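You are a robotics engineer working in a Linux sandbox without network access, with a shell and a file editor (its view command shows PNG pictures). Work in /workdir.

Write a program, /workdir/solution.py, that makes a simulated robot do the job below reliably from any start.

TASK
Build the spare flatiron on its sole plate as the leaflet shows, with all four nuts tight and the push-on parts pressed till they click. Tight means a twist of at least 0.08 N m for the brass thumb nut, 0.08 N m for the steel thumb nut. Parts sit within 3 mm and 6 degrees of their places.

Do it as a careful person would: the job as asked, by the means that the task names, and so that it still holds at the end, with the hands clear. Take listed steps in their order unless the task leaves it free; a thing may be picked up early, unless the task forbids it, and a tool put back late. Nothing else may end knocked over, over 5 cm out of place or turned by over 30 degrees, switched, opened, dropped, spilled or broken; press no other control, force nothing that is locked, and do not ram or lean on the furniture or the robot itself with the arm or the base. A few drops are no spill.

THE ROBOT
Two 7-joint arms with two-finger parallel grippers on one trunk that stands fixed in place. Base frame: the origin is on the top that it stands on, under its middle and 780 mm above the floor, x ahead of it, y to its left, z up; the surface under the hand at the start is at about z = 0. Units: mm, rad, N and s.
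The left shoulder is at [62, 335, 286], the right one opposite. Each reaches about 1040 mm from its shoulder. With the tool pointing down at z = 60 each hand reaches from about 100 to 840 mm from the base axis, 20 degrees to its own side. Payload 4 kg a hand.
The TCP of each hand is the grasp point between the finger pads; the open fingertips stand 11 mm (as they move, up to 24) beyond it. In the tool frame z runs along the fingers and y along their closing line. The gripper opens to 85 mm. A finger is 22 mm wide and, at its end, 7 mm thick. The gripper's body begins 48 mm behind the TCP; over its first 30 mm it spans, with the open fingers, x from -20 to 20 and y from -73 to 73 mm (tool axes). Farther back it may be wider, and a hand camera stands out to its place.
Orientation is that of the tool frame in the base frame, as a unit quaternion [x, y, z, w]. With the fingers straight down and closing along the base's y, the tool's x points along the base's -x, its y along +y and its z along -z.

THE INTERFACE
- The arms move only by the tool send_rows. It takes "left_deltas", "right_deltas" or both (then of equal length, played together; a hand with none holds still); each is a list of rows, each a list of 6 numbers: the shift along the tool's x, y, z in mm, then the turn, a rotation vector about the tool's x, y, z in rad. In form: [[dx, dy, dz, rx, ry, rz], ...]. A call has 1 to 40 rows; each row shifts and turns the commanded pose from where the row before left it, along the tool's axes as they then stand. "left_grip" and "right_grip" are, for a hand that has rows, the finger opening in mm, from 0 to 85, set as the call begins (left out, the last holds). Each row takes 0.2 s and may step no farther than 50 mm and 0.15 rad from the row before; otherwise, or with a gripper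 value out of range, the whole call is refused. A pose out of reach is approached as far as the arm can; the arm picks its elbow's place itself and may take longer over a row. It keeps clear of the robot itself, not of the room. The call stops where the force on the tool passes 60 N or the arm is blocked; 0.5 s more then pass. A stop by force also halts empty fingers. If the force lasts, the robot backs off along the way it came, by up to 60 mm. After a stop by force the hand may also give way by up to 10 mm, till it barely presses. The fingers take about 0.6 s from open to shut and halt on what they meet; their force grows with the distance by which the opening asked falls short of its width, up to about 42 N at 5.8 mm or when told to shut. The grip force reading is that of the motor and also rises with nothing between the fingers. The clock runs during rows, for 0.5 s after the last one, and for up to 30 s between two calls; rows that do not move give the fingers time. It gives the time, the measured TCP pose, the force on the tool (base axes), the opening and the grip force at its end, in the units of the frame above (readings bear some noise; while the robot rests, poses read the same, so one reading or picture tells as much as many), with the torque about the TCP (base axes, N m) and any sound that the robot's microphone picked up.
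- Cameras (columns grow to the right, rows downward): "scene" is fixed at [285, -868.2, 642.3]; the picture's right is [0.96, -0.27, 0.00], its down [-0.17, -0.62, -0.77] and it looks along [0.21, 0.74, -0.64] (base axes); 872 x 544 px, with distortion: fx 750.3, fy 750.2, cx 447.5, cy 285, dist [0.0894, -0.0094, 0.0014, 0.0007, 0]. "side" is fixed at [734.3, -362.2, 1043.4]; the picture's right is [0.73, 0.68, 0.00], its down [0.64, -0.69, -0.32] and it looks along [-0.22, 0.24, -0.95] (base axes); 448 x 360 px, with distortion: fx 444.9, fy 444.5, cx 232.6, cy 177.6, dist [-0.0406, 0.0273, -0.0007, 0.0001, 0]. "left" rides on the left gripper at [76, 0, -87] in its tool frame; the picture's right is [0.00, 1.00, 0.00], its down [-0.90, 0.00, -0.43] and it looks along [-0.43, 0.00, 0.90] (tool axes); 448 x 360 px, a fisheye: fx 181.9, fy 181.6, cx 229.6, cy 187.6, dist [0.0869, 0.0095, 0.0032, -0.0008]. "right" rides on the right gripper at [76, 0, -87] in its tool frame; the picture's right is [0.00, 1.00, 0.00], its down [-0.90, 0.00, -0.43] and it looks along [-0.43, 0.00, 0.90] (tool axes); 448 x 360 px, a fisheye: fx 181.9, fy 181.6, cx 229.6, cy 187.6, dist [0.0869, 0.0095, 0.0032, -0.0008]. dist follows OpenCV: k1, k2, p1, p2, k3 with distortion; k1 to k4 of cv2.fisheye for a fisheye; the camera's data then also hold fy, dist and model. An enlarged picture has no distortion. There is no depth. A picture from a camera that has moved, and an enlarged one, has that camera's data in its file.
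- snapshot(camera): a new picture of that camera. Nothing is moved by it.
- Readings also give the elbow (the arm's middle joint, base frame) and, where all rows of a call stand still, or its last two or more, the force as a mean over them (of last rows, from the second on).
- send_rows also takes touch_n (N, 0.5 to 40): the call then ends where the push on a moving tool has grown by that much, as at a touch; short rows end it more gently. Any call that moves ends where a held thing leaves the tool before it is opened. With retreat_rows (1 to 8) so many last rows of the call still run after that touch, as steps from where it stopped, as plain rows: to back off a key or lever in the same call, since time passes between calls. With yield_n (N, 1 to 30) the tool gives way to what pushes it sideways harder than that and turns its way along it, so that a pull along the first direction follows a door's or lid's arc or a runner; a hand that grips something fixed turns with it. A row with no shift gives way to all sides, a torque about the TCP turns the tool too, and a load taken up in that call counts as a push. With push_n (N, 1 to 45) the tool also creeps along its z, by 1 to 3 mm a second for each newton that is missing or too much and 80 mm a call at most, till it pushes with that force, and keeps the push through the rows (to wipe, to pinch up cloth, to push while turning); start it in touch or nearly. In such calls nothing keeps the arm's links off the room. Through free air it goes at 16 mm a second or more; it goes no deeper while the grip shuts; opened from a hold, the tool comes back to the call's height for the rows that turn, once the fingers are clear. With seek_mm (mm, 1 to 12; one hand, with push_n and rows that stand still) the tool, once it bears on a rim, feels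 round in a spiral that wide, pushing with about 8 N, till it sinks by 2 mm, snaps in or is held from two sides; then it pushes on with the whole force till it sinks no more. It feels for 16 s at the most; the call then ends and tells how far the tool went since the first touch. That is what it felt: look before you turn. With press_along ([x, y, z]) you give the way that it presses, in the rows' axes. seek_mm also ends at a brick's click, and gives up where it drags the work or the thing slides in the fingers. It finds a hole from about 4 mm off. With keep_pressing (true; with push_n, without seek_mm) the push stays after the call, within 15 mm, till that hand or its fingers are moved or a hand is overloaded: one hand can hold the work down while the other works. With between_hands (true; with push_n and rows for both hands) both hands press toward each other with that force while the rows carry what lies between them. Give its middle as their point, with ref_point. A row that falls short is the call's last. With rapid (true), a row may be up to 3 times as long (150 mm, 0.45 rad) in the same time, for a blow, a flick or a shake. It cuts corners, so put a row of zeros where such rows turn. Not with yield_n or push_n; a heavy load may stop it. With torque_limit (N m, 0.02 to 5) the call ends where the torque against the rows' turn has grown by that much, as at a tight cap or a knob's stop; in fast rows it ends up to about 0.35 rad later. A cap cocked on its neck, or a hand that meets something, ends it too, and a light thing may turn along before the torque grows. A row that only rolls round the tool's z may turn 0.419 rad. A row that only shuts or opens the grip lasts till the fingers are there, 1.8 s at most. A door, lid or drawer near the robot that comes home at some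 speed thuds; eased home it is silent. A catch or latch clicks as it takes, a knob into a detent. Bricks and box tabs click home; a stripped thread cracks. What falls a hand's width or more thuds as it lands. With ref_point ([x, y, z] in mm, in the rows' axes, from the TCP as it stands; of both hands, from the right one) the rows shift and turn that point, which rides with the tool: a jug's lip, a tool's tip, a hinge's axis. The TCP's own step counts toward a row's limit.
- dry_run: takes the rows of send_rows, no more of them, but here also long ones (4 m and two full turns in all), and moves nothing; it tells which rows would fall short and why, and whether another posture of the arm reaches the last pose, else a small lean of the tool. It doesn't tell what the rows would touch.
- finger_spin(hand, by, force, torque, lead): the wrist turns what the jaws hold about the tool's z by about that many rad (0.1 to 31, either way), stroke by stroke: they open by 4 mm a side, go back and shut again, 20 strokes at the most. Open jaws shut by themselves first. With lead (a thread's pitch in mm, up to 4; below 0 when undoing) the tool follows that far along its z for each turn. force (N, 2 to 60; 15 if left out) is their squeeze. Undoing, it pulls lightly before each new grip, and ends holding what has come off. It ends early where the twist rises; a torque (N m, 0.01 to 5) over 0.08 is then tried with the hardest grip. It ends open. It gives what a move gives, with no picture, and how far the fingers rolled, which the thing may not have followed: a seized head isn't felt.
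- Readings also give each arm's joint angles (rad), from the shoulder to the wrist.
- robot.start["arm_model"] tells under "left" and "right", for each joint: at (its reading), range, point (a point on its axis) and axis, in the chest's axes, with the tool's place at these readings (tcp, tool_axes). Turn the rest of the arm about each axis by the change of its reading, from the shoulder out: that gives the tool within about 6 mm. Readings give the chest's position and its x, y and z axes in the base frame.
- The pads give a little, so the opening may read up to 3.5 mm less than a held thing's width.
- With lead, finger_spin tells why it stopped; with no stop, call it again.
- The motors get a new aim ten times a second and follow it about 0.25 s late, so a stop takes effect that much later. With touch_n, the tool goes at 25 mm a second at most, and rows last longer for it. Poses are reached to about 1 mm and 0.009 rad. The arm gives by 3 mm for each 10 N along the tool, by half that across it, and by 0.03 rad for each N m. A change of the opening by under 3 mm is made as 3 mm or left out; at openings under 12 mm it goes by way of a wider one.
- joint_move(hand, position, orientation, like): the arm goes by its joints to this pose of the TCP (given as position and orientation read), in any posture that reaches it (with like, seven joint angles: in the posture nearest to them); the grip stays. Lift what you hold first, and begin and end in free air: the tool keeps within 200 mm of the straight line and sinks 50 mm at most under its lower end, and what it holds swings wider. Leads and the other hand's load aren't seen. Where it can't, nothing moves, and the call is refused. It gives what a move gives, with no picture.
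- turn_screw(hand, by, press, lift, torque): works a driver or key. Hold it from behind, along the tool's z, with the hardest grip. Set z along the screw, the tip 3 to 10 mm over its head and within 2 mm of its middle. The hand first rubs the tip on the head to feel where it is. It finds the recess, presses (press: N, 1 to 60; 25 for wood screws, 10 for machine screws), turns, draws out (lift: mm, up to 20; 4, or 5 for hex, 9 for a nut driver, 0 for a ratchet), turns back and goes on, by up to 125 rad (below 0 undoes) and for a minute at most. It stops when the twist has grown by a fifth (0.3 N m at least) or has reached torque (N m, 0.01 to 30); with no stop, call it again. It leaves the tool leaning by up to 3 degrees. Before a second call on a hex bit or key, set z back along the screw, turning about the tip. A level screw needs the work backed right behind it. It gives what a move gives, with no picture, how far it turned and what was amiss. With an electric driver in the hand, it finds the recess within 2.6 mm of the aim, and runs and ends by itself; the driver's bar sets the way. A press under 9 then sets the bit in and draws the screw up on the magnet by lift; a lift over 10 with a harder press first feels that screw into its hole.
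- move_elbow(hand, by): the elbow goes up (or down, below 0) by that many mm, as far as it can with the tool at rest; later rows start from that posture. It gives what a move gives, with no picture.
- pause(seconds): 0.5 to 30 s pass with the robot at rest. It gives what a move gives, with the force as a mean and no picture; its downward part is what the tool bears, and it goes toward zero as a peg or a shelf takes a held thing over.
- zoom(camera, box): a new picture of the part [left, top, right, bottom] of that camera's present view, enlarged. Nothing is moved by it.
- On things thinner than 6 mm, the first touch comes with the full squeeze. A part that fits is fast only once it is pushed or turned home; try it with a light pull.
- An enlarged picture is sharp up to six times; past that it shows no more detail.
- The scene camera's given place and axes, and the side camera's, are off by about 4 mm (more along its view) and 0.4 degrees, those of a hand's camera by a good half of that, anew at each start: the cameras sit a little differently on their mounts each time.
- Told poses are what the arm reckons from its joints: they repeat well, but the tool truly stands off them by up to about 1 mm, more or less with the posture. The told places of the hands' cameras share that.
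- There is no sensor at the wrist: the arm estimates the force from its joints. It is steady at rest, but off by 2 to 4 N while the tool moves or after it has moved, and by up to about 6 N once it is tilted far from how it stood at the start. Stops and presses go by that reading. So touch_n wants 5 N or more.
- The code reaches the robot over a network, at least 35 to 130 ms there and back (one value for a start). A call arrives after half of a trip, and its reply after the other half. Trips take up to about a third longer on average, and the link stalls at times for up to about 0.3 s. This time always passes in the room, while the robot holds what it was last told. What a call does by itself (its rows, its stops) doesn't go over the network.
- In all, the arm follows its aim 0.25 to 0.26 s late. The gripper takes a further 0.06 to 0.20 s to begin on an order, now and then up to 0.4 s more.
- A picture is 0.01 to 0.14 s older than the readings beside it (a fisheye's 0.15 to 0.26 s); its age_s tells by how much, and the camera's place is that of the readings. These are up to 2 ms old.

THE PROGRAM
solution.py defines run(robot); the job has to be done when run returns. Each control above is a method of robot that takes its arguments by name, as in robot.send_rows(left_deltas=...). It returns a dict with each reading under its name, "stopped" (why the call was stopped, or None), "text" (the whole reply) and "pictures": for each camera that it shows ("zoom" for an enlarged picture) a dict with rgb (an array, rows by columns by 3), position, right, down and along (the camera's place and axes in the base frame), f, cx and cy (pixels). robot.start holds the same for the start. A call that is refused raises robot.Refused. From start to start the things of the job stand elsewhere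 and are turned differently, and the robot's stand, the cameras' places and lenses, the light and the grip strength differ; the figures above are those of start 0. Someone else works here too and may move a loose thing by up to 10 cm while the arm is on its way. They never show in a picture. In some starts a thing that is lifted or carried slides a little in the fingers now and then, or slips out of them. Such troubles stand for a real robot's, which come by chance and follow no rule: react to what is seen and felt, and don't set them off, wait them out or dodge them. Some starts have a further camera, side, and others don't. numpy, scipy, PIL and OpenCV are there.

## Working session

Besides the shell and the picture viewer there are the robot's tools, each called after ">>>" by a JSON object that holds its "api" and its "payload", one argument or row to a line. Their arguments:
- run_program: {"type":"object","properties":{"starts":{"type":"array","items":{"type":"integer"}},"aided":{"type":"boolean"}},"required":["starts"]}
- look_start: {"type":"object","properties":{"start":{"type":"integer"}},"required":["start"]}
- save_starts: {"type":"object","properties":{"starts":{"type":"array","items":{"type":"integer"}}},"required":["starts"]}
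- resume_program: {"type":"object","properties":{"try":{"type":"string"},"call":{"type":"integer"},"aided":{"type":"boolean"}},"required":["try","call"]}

Start 0 reads:
time_s: 0.0
left_position: [451.6, 86.5, 323.5]
left_orientation: [0.0, 1.0, 0.0, 0.001]
left_contact_force: [0.0, 0.0, 0.0]
left_wrist_torque: [0.0, 0.0, 0.0]
left_width: 85.1
left_finger_force: 0.1
left_joint angles: [0.302, 0.394, -0.386, 1.344, 0.147, 1.431, 2.461]
left_elbow: [214.0, 288.1, 675.0]
right_position: [375.0, -265.7, 344.3]
right_orientation: [-0.002, 1.0, 0.0, 0.0]
right_contact_force: [0.0, 0.0, 0.0]
right_wrist_torque: [0.0, 0.0, 0.0]
right_width: 85.1
right_finger_force: 0.1
right_joint angles: [2.091, -0.532, 1.285, 1.738, 0.508, 1.569, 2.295]
right_elbow: [172.1, -506.3, 652.2]
chest position: [-0.1, -0.1, 285.9]
chest axes: [[1.0, -0.0002, 0.0], [0.0002, 1.0, 0.0], [0.0, 0.0, 1.0]]
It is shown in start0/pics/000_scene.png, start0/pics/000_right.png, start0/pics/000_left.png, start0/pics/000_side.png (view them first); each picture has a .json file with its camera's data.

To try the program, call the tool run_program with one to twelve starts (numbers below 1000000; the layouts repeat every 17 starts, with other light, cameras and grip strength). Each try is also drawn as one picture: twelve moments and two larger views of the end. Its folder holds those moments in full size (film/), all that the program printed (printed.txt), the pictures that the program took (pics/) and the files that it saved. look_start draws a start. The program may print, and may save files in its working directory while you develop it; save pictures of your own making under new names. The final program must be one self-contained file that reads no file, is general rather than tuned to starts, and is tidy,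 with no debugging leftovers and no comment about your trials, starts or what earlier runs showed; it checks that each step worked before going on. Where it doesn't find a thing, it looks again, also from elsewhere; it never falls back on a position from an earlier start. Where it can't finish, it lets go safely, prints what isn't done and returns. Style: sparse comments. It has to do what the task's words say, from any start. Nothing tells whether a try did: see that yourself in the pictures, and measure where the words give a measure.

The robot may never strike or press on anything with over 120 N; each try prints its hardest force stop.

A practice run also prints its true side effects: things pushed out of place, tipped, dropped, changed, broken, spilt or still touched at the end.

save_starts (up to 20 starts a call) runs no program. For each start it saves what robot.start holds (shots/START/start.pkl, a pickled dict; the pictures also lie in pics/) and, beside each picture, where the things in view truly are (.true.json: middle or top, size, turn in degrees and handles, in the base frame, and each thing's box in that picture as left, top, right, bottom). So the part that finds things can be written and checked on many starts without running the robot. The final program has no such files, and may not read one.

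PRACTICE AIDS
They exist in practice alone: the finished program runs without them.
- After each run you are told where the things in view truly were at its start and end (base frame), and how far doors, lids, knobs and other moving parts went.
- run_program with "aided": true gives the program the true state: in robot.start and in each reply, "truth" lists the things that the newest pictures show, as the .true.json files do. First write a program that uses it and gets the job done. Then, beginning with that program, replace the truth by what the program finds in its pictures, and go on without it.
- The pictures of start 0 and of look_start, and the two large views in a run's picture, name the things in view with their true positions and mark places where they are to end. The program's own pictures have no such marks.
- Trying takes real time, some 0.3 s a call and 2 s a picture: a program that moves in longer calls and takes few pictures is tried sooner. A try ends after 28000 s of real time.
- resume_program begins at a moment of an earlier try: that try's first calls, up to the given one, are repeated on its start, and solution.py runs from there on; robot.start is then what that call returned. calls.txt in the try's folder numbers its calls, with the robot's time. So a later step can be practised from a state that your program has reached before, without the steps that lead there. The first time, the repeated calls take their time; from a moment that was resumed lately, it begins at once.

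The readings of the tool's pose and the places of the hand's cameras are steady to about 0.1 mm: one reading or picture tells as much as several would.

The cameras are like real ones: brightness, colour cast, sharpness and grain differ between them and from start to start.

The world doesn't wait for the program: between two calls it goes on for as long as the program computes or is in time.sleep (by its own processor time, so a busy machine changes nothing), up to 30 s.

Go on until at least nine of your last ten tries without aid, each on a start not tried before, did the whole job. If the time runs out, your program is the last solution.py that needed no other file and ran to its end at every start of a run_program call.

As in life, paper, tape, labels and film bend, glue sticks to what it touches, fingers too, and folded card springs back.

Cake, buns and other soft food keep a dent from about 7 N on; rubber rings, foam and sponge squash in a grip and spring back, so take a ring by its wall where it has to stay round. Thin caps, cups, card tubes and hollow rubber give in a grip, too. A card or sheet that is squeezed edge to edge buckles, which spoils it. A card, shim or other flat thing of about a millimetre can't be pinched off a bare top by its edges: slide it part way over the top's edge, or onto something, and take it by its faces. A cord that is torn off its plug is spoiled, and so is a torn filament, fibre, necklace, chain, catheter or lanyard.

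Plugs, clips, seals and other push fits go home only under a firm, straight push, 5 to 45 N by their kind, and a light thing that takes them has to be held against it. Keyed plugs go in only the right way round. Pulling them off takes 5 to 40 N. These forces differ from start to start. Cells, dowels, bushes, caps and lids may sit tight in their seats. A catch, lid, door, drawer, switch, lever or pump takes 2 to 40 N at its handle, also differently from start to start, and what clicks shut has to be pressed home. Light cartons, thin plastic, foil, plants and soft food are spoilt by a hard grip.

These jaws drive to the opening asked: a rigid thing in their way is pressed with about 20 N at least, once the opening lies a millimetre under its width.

```bash
cd /workdir; ls -laR . | head -50; cat start0/pics/*.json; nproc; free -g; python3 -c "import cv2, scipy, numpy, sys; print(cv2.__version__, scipy.__version__, numpy.__version__, sys.version)"
```

```text
.:
total 16
drwxr-xr-x  4 agent agent 4096 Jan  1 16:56 .
drwxr-xr-x 22 root  root  4096 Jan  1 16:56 ..
drwxr-xr-x  2 agent agent 4096 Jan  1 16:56 pics
drwxr-xr-x  3 agent agent 4096 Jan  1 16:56 start0

./pics:
total 8
drwxr-xr-x 2 agent agent 4096 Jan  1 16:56 .
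drwxr-xr-x 4 agent agent 4096 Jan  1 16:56 ..

./start0:
total 12
drwxr-xr-x 3 agent agent 4096 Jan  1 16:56 .
drwxr-xr-x 4 agent agent 4096 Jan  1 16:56 ..
drwxr-xr-x 2 agent agent 4096 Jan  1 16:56 pics

./start0/pics:
total 1572
drwxr-xr-x 2 agent agent   4096 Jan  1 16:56 .
drwxr-xr-x 3 agent agent   4096 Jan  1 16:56 ..
-rw-r--r-- 1 agent agent    268 Jan  1  1970 000_left.json
-rw-r--r-- 1 agent agent 264924 Jan  1  1970 000_left.png
-rw-r--r-- 1 agent agent    270 Jan  1  1970 000_right.json
-rw-r--r-- 1 agent agent 266022 Jan  1  1970 000_right.png
-rw-r--r-- 1 agent agent    274 Jan  1  1970 000_scene.json
-rw-r--r-- 1 agent agent 780750 Jan  1  1970 000_scene.png
-rw-r--r-- 1 agent agent    274 Jan  1  1970 000_side.json
-rw-r--r-- 1 agent agent 269802 Jan  1  1970 000_side.png
{"position": [375.5, 87.0, 410.9], "right": [-0.0001, 1.0, 0.0002], "down": [0.9028, -0.0001, 0.4301], "along": [0.4301, 0.0002, -0.9028], "f": 181.9, "cx": 229.6, "cy": 187.6, "fy": 181.6, "dist": [0.0869, 0.0095, 0.0032, -0.0008], "model": "fisheye", "age_s": 0.195}{"position": [298.7, -265.1, 430.3], "right": [-0.0038, 1.0, -0.0001], "down": [0.9031, 0.0034, 0.4293], "along": [0.4293, 0.0016, -0.9031], "f": 181.9, "cx": 229.6, "cy": 187.6, "fy": 181.6, "dist": [0.0869, 0.0095, 0.0032, -0.0008], "model": "fisheye", "age_s": 0.218}{"position": [285.0, -868.2, 642.3], "right": [0.9635, -0.2676, 0.0], "down": [-0.1716, -0.6181, -0.7672], "along": [0.2053, 0.7392, -0.6415], "f": 750.3, "cx": 447.5, "cy": 285.0, "fy": 750.2, "dist": [0.0894, -0.0094, 0.0014, 0.0007, 0], "model": "radial", "age_s": 0.066}{"position": [734.3, -362.2, 1043.4], "right": [0.7326, 0.6807, 0.0], "down": [0.6447, -0.6938, -0.321], "along": [-0.2185, 0.2352, -0.9471], "f": 444.9, "cx": 232.6, "cy": 177.6, "fy": 444.5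, "dist": [-0.0406, 0.0273, -0.0007, 0.0001, 0], "model": "radial", "age_s": 0.057}2
               total        used        free      shared  buff/cache   available
Mem:               3           0           3           0           0           3
Swap:              0           0           0
4.12.0 1.16.1 2.3.5 3.13.15 (main, Aug  5 2026, 12:25:43) [GCC 15.3.0]
```

View /workdir/start0/pics/000_scene.png

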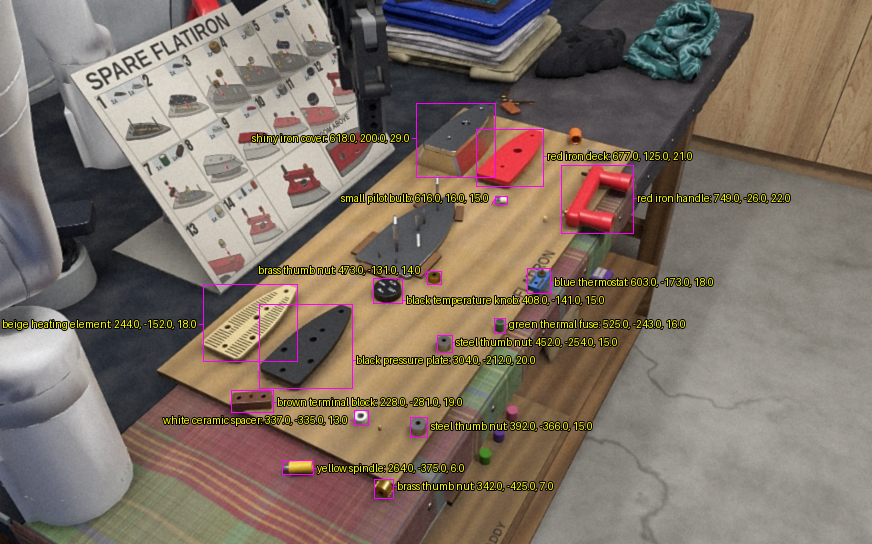

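View /workdir/start0/pics/000_right.png

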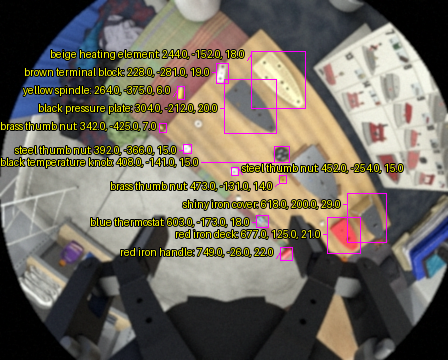

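View /workdir/start0/pics/000_left.png

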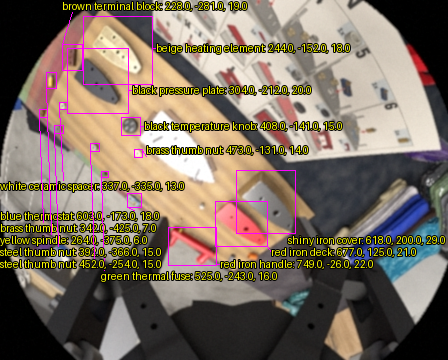

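View /workdir/start0/pics/000_side.png

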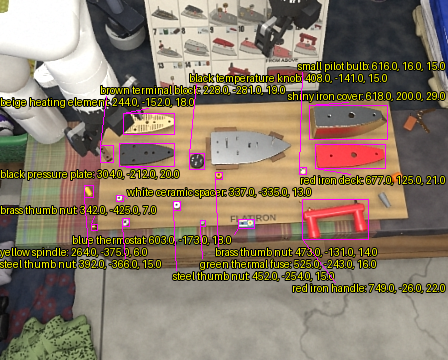

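```bash
cd /workdir; cat > solution.py <<'EOF'
import numpy as np, pickle
from PIL import Image
def run(robot):
    s = robot.start
    print({k:(v if k not in('pictures',) else {c:{kk:(vv if kk!='rgb' else vv.shape) for kk,vv in p.items()} for c,p in v.items()}) for k,v in s.items()})
    print([m for m in dir(robot) if not m.startswith('_')])
    boxes=[[60,0,400,300],[80,60,220,170],[170,20,310,130],[240,0,380,110],[130,130,270,240],[220,80,360,190],[270,50,400,170],[170,190,310,300],[260,130,400,240],[340,170,480,290]]
    for b in boxes:
        r=robot.zoom(camera='scene',box=b)
        p=r['pictures']['zoom']
        print(b,p['rgb'].shape,{k:v for k,v in p.items() if k!='rgb'}, r['time_s'] if 'time_s' in r else None)
    print(r['text'])
EOF
```

```text
(no output)
```

>>> {"api": "run_program", "payload": {
  "starts": [0],
  "aided": true
}}

```text
start 0: the program ran to its end; ended at 1 s after 10 calls; force stops 0; side effects: none; picture: runs/001_start0/film.png
truly, at the start (base frame, mm): beige heating element middle [244.0, -152.0, 18.0], turned 45.0 degrees; black pressure plate middle [304.0, -212.0, 20.0], turned 45.0 degrees; white ceramic spacer middle [337.0, -335.0, 13.0], turned 78.0 degrees; blue thermostat middle [603.0, -173.0, 18.0], turned -135.0 degrees; brown terminal block middle [228.0, -281.0, 19.0], turned 79.0 degrees; shiny iron cover middle [618.0, 200.0, 29.0], turned 45.0 degrees; red iron deck middle [677.0, 125.0, 21.0], turned 45.0 degrees; brass thumb nut middle [342.0, -425.0, 7.0], turned -43.0 degrees; brass thumb nut middle [473.0, -131.0, 14.0], turned -100.0 degrees; yellow spindle middle [264.0, -375.0, 6.0], turned 78.0 degrees; green thermal fuse middle [525.0, -243.0, 16.0], turned -163.0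 degrees; steel thumb nut middle [392.0, -366.0, 15.0], turned 103.0 degrees; steel thumb nut middle [452.0, -254.0, 15.0], turned 120.0 degrees; black temperature knob middle [408.0, -141.0, 15.0], turned -61.0 degrees; red iron handle middle [749.0, -26.0, 22.0], turned -129.0 degrees; small pilot bulb middle [616.0, 16.0, 15.0], turned -102.0 degrees
truly, at the end (base frame, mm): beige heating element middle [244.0, -152.0, 18.0], turned 45.0 degrees; black pressure plate middle [304.0, -212.0, 20.0], turned 45.0 degrees; white ceramic spacer middle [337.0, -335.0, 13.0], turned 78.0 degrees; blue thermostat middle [603.0, -173.0, 18.0], turned -135.0 degrees; brown terminal block middle [228.0, -281.0, 19.0], turned 79.0 degrees; shiny iron cover middle [618.0, 200.0, 29.0], turned 45.0 degrees; red iron deck middle [677.0, 125.0, 21.0], turned 45.0 degrees; brass thumb nut middle [342.0, -425.0, 7.0], turned -43.0 degrees; brass thumb nut middle [473.0, -131.0, 14.0], turned -100.0 degrees; yellow spindle middle [264.0, -375.0, 6.0], turned 78.0 degrees; green thermal fuse middle [525.0, -243.0, 16.0], turned -163.0 degrees; steel thumb nut middle [392.0, -366.0, 15.0], turned 103.0 degrees; steel thumb nut middle [452.0, -254.0, 15.0], turned 120.0 degrees; black temperature knob middle [408.0, -141.0, 15.0], turned -61.0 degrees; red iron handle middle [749.0, -26.0, 22.0], turned -129.0 degrees; small pilot bulb middle [616.0, 16.0, 15.0], turned -102.0 degrees
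 872, 3) {'position': array([ 285. , -868.2,  642.3]), 'right': array([ 0.9635, -0.2676,  0.    ]), 'down': array([-0.1716, -0.6181, -0.7672]), 'along': array([ 0.2053,  0.7392, -0.6415]), 'f': 3748.3, 'cx': 1895.9, 'cy': 1109.1, 'age_s': 0.083} None
[170, 20, 310, 130] (545, 872, 3) {'position': array([ 285. , -868.2,  642.3]), 'right': array([ 0.9635, -0.2676,  0.    ]), 'down': array([-0.1716, -0.6181, -0.7672]), 'along': array([ 0.2053,  0.7392, -0.6415]), 'f': 3754.0, 'cx': 1460.5, 'cy': 1310.5, 'age_s': 0.096} None
[240, 0, 380, 110] (545, 872, 3) {'position': array([ 285. , -868.2,  642.3]), 'right': array([ 0.9635, -0.2676,  0.    ]), 'down': array([-0.1716, -0.6181, -0.7672]), 'along': array([ 0.2053,  0.7392, -0.6415]), 'f': 3768.5, 'cx': 1119.6, 'cy': 1415.5, 'age_s': 0.11} None
[130, 130, 270, 240] (545, 872, 3) {'position': array([ 285. , -868.2,  642.3]), 'right': array([ 0.9635, -0.2676,  0.    ]), 'down': array([-0.1716, -0.6181, -0.7672]), 'along': array([ 0.2053,  0.7392, -0.6415]), 'f': 3736.9, 'cx': 1653.8, 'cy': 766.7, 'age_s': 0.113} None
[220, 80, 360, 190] (545, 872, 3) {'position': array([ 285. , -868.2,  642.3]), 'right': array([ 0.9635, -0.2676,  0.    ]), 'down': array([-0.1716, -0.6181, -0.7672]), 'along': array([ 0.2053,  0.7392, -0.6415]), 'f': 3736.9, 'cx': 1214.3, 'cy': 1014.6, 'age_s': 0.06} None
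[270, 50, 400, 170] (545, 872, 3) {'position': array([ 285. , -868.2,  642.3]), 'right': array([ 0.9635, -0.2676,  0.    ]), 'down': array([-0.1716, -0.6181, -0.7672]), 'along': array([ 0.2053,  0.7392, -0.6415]), 'f': 3437.7, 'cx': 948.2, 'cy': 1068.8, 'age_s': 0.084} None
[170, 190, 310, 300] (545, 872, 3) {'position': array([ 285. , -868.2,  642.3]), 'right': array([ 0.9635, -0.2676,  0.    ]), 'down': array([-0.1716, -0.6181, -0.7672]), 'along': array([ 0.2053,  0.7392, -0.6415]), 'f': 3728.3, 'cx': 1458.3, 'cy': 470.6, 'age_s': 0.087} None
[260, 130, 400, 240] (545, 872, 3) {'position': array([ 285. , -868.2,  642.3]), 'right': array([ 0.9635, -0.2676,  0.    ]), 'down': array([-0.1716, -0.6181, -0.7672]), 'along': array([ 0.2053,  0.7392, -0.6415]), 'f': 3728.3, 'cx': 1017.0, 'cy': 767.8, 'age_s': 0.101} None
[340, 170, 480, 290] (545, 872, 3) {'position': array([ 285. , -868.2,  642.3]), 'right': array([ 0.9635, -0.2676,  0.    ]), 'down': array([-0.1716, -0.6181, -0.7672]), 'along': array([ 0.2053,  0.7392, -0.6415]), 'f': 3411.3, 'cx': 606.1, 'cy': 522.1, 'age_s': 0.058} None
4.55 times; it has an f, cx and cy of its own
```

>>> {"api": "save_starts", "payload": {
  "starts": [0,1,2,3,4,5,6,7,8,9,10,11,12,13,14,15,16]
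}}

```text
shots/0: start.pkl, pics/000_scene.true.json, pics/000_right.true.json, pics/000_left.true.json, pics/000_side.true.json
shots/1: start.pkl, pics/000_scene.true.json, pics/000_right.true.json, pics/000_left.true.json, pics/000_side.true.json
shots/2: start.pkl, pics/000_scene.true.json, pics/000_right.true.json, pics/000_left.true.json, pics/000_side.true.json
shots/3: start.pkl, pics/000_scene.true.json, pics/000_right.true.json, pics/000_left.true.json, pics/000_side.true.json
shots/4: start.pkl, pics/000_scene.true.json, pics/000_right.true.json, pics/000_left.true.json, pics/000_side.true.json
shots/5: start.pkl, pics/000_scene.true.json, pics/000_right.true.json, pics/000_left.true.json, pics/000_side.true.json
shots/6: start.pkl, pics/000_scene.true.json, pics/000_right.true.json, pics/000_left.true.json, pics/000_side.true.json
shots/7: start.pkl, pics/000_scene.true.json, pics/000_right.true.json, pics/000_left.true.json, pics/000_side.true.json
shots/8: start.pkl, pics/000_scene.true.json, pics/000_right.true.json, pics/000_left.true.json, pics/000_side.true.json
shots/9: start.pkl, pics/000_scene.true.json, pics/000_right.true.json, pics/000_left.true.json, pics/000_side.true.json
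shots/10: start.pkl, pics/000_scene.true.json, pics/000_right.true.json, pics/000_left.true.json, pics/000_side.true.json
shots/11: start.pkl, pics/000_scene.true.json, pics/000_right.true.json, pics/000_left.true.json, pics/000_side.true.json
shots/12: start.pkl, pics/000_scene.true.json, pics/000_right.true.json, pics/000_left.true.json, pics/000_side.true.json
shots/13: start.pkl, pics/000_scene.true.json, pics/000_right.true.json, pics/000_left.true.json, pics/000_side.true.json
shots/14: start.pkl, pics/000_scene.true.json, pics/000_right.true.json, pics/000_left.true.json, pics/000_side.true.json
shots/15: start.pkl, pics/000_scene.true.json, pics/000_right.true.json, pics/000_left.true.json, pics/000_side.true.json
shots/16: start.pkl, pics/000_scene.true.json, pics/000_right.true.json, pics/000_left.true.json, pics/000_side.true.json
```

```bash
cd /workdir; ls -R runs/001_start0 shots/0; head -c 5000 runs/001_start0/printed.txt; cat shots/0/pics/000_scene.true.json
```

```text
runs/001_start0:
calls.txt
film
film.png
pics
printed.txt
solution.py

runs/001_start0/film:
00_0s.png
01_0s.png
02_0s.png
03_0s.png
04_0s.png
05_0s.png
06_1s.png
07_1s.png
08_1s.png
09_1s.png
10_1s.png
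11_1s.png

runs/001_start0/pics:
000_left.json
000_left.png
000_right.json
000_right.png
000_scene.json
000_scene.png
000_side.json
000_side.png
001_zoom.json
001_zoom.png
002_zoom.json
002_zoom.png
003_zoom.json
003_zoom.png
004_zoom.json
004_zoom.png
005_zoom.json
005_zoom.png
006_zoom.json
006_zoom.png
007_zoom.json
007_zoom.png
008_zoom.json
008_zoom.png
009_zoom.json
009_zoom.png
010_zoom.json
010_zoom.png

shots/0:
pics
start.pkl

shots/0/pics:
000_left.json
000_left.png
000_left.true.json
000_right.json
000_right.png
000_right.true.json
000_scene.json
000_scene.png
000_scene.true.json
000_side.json
000_side.png
000_side.true.json
{'stopped': None, 'text': 'time_s: 0.0\nleft_position: [451.6, 86.5, 323.5]\nleft_orientation: [0.0, 1.0, 0.0, 0.001]\nleft_contact_force: [0.0, 0.0, 0.0]\nleft_wrist_torque: [0.0, 0.0, 0.0]\nleft_width: 85.1\nleft_finger_force: 0.1\nleft_joint angles: [0.302, 0.394, -0.386, 1.344, 0.147, 1.431, 2.461]\nleft_elbow: [214.0, 288.1, 675.0]\nright_position: [375.0, -265.7, 344.3]\nright_orientation: [-0.002, 1.0, 0.0, 0.0]\nright_contact_force: [0.0, 0.0, 0.0]\nright_wrist_torque: [0.0, 0.0, 0.0]\nright_width: 85.1\nright_finger_force: 0.1\nright_joint angles: [2.091, -0.532, 1.285, 1.738, 0.508, 1.569, 2.295]\nright_elbow: [172.1, -506.3, 652.2]\nchest position: [-0.1, -0.1, 285.9]\nchest axes: [[1.0, -0.0002, 0.0], [0.0002, 1.0, 0.0], [0.0, 0.0, 1.0]]', 'time_s': 0.0, 'left_position': [451.6, 86.5, 323.5], 'left_orientation': [0.0, 1.0, 0.0, 0.001], 'left_contact_force': [0.0, 0.0, 0.0], 'left_wrist_torque': [0.0, 0.0, 0.0], 'left_width': 85.1, 'left_finger_force': 0.1, 'left_joint angles': [0.302, 0.394, -0.386, 1.344, 0.147, 1.431, 2.461], 'left_elbow': [214.0, 288.1, 675.0], 'right_position': [375.0, -265.7, 344.3], 'right_orientation':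 [-0.002, 1.0, 0.0, 0.0], 'right_contact_force': [0.0, 0.0, 0.0], 'right_wrist_torque': [0.0, 0.0, 0.0], 'right_width': 85.1, 'right_finger_force': 0.1, 'right_joint angles': [2.091, -0.532, 1.285, 1.738, 0.508, 1.569, 2.295], 'right_elbow': [172.1, -506.3, 652.2], 'chest position': [-0.1, -0.1, 285.9], 'chest axes': [[1.0, -0.0002, 0.0], [0.0002, 1.0, 0.0], [0.0, 0.0, 1.0]], 'truth': [{'name': 'beige heating element', 'centre': [244.0, -152.0, 18.0], 'size': [133.0, 56.0, 4.0], 'yaw': 45.0, 'tilt': 0, 'foot_top_z': [16.0, 20.0]}, {'name': 'black pressure plate', 'centre': [304.0, -212.0, 20.0], 'size': [133.0, 56.0, 7.0], 'yaw': 45.0, 'tilt': 0, 'foot_top_z': [16.0, 23.0]}, {'name': 'white ceramic spacer', 'centre': [337.0, -335.0, 13.0], 'size': [14.0, 14.0, 8.0], 'yaw': 78.0, 'tilt': 0, 'foot_top_z': [9.0, 17.0]}, {'name': 'blue thermostat', 'centre': [603.0, -173.0, 18.0], 'size': [38.0, 18.0, 18.0], 'yaw': -135.0, 'tilt': 0, 'foot_top_z': [9.0, 27.0]}, {'name': 'brown terminal block', 'centre': [228.0, -281.0, 19.0], 'size': [16.0, 42.0, 19.0], 'yaw': 79.0, 'tilt': 0, 'foot_top_z': [9.0, 28.0]}, {'name': 'shiny iron cover', 'centre': [618.0, 200.0, 29.0], 'size': [197.0, 86.0, 40.0], 'yaw': 45.0, 'tilt': 0, 'foot_top_z': [9.0, 49.0]}, {'name': 'red iron deck', 'centre': [677.0, 125.0, 21.0], 'size': [168.0, 58.0, 9.0], 'yaw': 45.0, 'tilt': 0, 'foot_top_z': [16.0, 25.0]}, {'name': 'brass thumb nut', 'centre': [342.0, -425.0, 7.0], 'size': [16.0, 16.0, 10.0], 'yaw': -43.0, 'tilt': 90, 'foot_top_z': [-3.0, 18.0]}, {'name': 'brass thumb nut', 'centre': [473.0, -131.0, 14.0], 'size': [16.0, 16.0, 10.0], 'yaw': -100.0, 'tilt': 0, 'foot_top_z': [9.0, 19.0]}, {'name': 'yellow spindle', 'centre': [264.0, -375.0, 6.0], 'size': [12.0, 12.0, 30.0], 'yaw': 78.0, 'tilt': 90, 'foot_top_z':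 [-2.0, 14.0]}, {'name': 'green thermal fuse', 'centre': [525.0, -243.0, 16.0], 'size': [12.0, 12.0, 14.0], 'yaw': -163.0, 'tilt': 0, 'foot_top_z': [9.0, 23.0]}, {'name': 'steel thumb nut', 'centre': [392.0, -366.0, 15.0], 'size': [17.0, 17.0, 12.0], 'yaw': 103.0, 'tilt': 0, 'foot_top_z': [9.0, 21.0]}, {'name': 'steel thumb nut', 'centre': [452.0, -254.0, 15.0], 'size': [17.0, 17.0, 12.0], 'yaw': 120.0, 'tilt': 0, 'foot_top_z': [9.0, 21.0]}, {'name': 'black temperature knob', 'centre': [408.0, -141.0, 15.0], 'size': [36.0, 36.0, 12.0], 'yaw': -61.0, 'tilt': 0, 'foot_top_z': [9.0, 21.0]}, {'name': 'red iron handle', 'centre': [749.0, -26.0, 22.0], 'size': [148.0, 27.0, 76.0], 'yaw': -129.0, 'tilt': 91, 'foot_top_z': [8.0, 36.0]}, {'name': 'small pilot bulb', 'centre': [616.0, 16.0, 15.0], 'size': [12.0, 12.0, 17.0], 'yaw': -102.0, 'tilt': 90, 'foot_top_z': [9.0, 21.0]}], 'pictures': {'scene': {'position': array([ 285. , -868.2,  642.3]), 'right': array([ 0.9635, -0.2676,  0.    ]), 'down': array([-0.1716, -0.6181, -0.7672]), 'along': array([ 0.2053,  0.7392, -0.6415]), 'f': 750.3, 'cx': 447.5, 'cy': 285.0, 'fy': 750.2, 'dist': array([ 0.0894, -0.0094,  0.0014,  0.0007,  0.    ]), 'model': 'radial', 'age_s': 0.066, 'rgb': (544, 872, 3)}, 'right': {'position': array([ 298.7, -265.1,  430.3]), 'right': array([-3.8e-03,  1.0e+00, -1.0e-04]), 'down': array([0.9031, 0.0034, 0.4293]), 'along': array([ 0.4293,  0.0016, -0.9031]), 'f': 181.9, 'cx': 229.6, 'cy': 187.6, 'fy': 181.6, 'dist': array([ 0.0869,  0.0095,  0.0032, -0.0008]), 'model': 'fisheye', 'age_s': 0.218, 'rgb': (360, 448, 3)}, 'left': {'position': array([375.5,  87. , 410.9]), 'right': array([-1.e-04,  1.e+00,  2.e-04]), 'down': array([ 9.028e-01, -1.000e-04,  4.301e-01]), 'along': array([ 4.301e-01,  2.000e-04, -9.028e-01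]), 'f': 181.9, 'cx': 229.6, 'cy': 187.6, 'fy': 181.6, 'dist': array([ 0.0869,  0.0095,  0.0032, -0.0008]), 'model': 'fisheye', 'age_s': 0.195, 'rgb': (360, 448, 3)}, 'side': {'position': array([ 734.3, -362.2, 1043.4]), 'right'{"time_s": 0.0, "things": [{"name": "beige heating element", "centre": [244.0, -152.0, 18.0], "size": [133.0, 56.0, 4.0], "yaw": 45.0, "tilt": 0, "foot_top_z": [16.0, 20.0], "box": [203, 284, 297, 361]}, {"name": "black pressure plate", "centre": [304.0, -212.0, 20.0], "size": [133.0, 56.0, 7.0], "yaw": 45.0, "tilt": 0, "foot_top_z": [16.0, 23.0], "box": [259, 304, 352, 388]}, {"name": "white ceramic spacer", "centre": [337.0, -335.0, 13.0], "size": [14.0, 14.0, 8.0], "yaw": 78.0, "tilt": 0, "foot_top_z": [9.0, 17.0], "box": [354, 410, 368, 425]}, {"name": "blue thermostat", "centre": [603.0, -173.0, 18.0], "size": [38.0, 18.0, 18.0], "yaw": -135.0, "tilt": 0, "foot_top_z": [9.0, 27.0], "box": [527, 268, 550, 293]}, {"name": "brown terminal block", "centre": [228.0, -281.0, 19.0], "size": [16.0, 42.0, 19.0], "yaw": 79.0, "tilt": 0, "foot_top_z": [9.0, 28.0], "box": [231, 390, 273, 412]}, {"name": "shiny iron cover", "centre": [618.0, 200.0, 29.0], "size": [197.0, 86.0, 40.0], "yaw": 45.0, "tilt": 0, "foot_top_z": [9.0, 49.0], "box": [416, 103, 495, 177]}, {"name": "red iron deck", "centre": [677.0, 125.0, 21.0], "size": [168.0, 58.0, 9.0], "yaw": 45.0, "tilt": 0, "foot_top_z": [16.0, 25.0], "box": [476, 129, 543, 186]}, {"name": "brass thumb nut", "centre": [342.0, -425.0, 7.0], "size": [16.0, 16.0, 10.0], "yaw": -43.0, "tilt": 90, "foot_top_z": [-3.0, 18.0], "box": [374, 479, 393, 498]}, {"name": "brass thumb nut", "centre": [473.0, -131.0, 14.0], "size": [16.0, 16.0, 10.0], "yaw": -100.0, "tilt": 0, "foot_top_z": [9.0, 19.0], "box": [427, 271, 441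, 284]}, {"name": "yellow spindle", "centre": [264.0, -375.0, 6.0], "size": [12.0, 12.0, 30.0], "yaw": 78.0, "tilt": 90, "foot_top_z": [-2.0, 14.0], "box": [282, 460, 313, 474]}, {"name": "green thermal fuse", "centre": [525.0, -243.0, 16.0], "size": [12.0, 12.0, 14.0], "yaw": -163.0, "tilt": 0, "foot_top_z": [9.0, 23.0], "box": [494, 318, 505, 333]}, {"name": "steel thumb nut", "centre": [392.0, -366.0, 15.0], "size": [17.0, 17.0, 12.0], "yaw": 103.0, "tilt": 0, "foot_top_z": [9.0, 21.0], "box": [410, 417, 427, 437]}, {"name": "steel thumb nut", "centre": [452.0, -254.0, 15.0], "size": [17.0, 17.0, 12.0], "yaw": 120.0, "tilt": 0, "foot_top_z": [9.0, 21.0], "box": [437, 335, 452, 352]}, {"name": "black temperature knob", "centre": [408.0, -141.0, 15.0], "size": [36.0, 36.0, 12.0], "yaw": -61.0, "tilt": 0, "foot_top_z": [9.0, 21.0], "box": [373, 278, 402, 303]}, {"name": "red iron handle", "centre": [749.0, -26.0, 22.0], "size": [148.0, 27.0, 76.0], "yaw": -129.0, "tilt": 91, "foot_top_z": [8.0, 36.0], "box": [561, 165, 633, 233]}, {"name": "small pilot bulb", "centre": [616.0, 16.0, 15.0], "size": [12.0, 12.0, 17.0], "yaw": -102.0, "tilt": 90, "foot_top_z": [9.0, 21.0], "box": [495, 196, 507, 204]}]}
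```

View /workdir/runs/001_start0/pics/001_zoom.png

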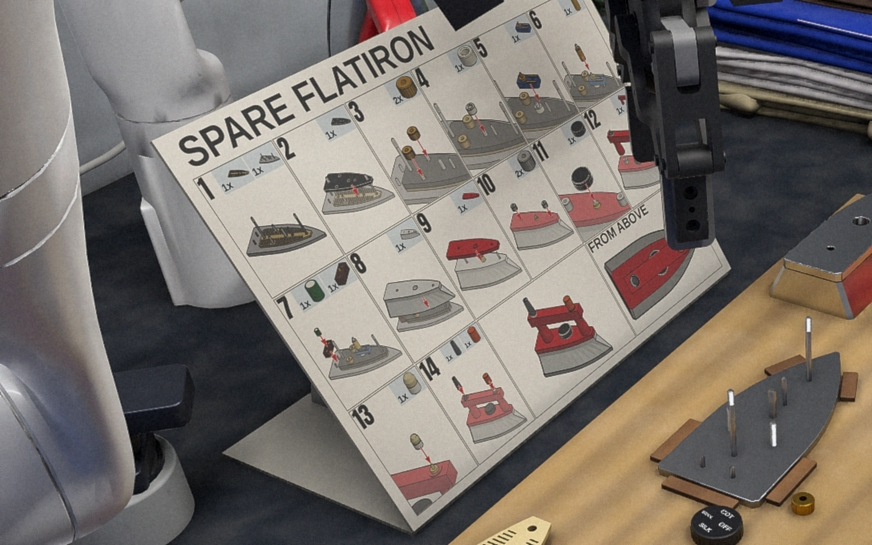

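View /workdir/runs/001_start0/pics/002_zoom.png

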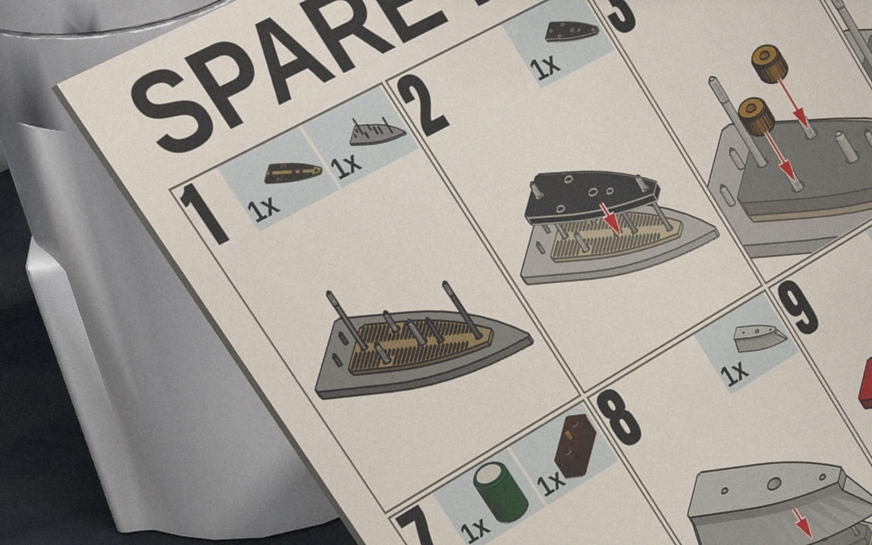

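View /workdir/runs/001_start0/pics/010_zoom.png

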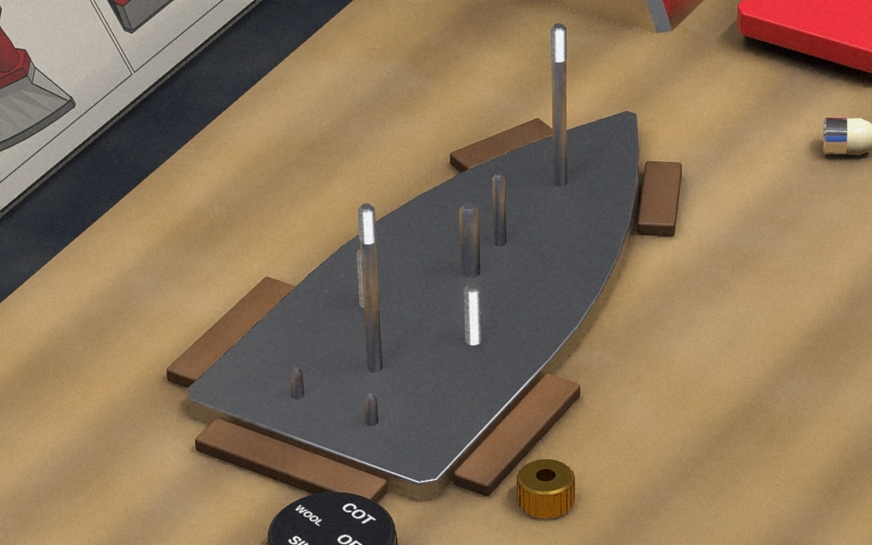

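```bash
cd /workdir; python3 -c "
from PIL import Image
ims=[Image.open(f'shots/{i}/pics/000_scene.png') for i in range(17)]
for k in range(3):
    W=Image.new('RGB',(872*2,544*3))
    for j in range(6):
        if k*6+j<17: W.paste(ims[k*6+j],((j%2)*872,(j//2)*544))
    W.save(f'pics/scenes{k}.png')
print([i.size for i in ims])
"
```

```text
[(872, 544), (872, 544), (872, 544), (872, 544), (872, 544), (872, 544), (872, 544), (872, 544), (872, 544), (872, 544), (872, 544), (872, 544), (872, 544), (872, 544), (872, 544), (872, 544), (872, 544)]
```

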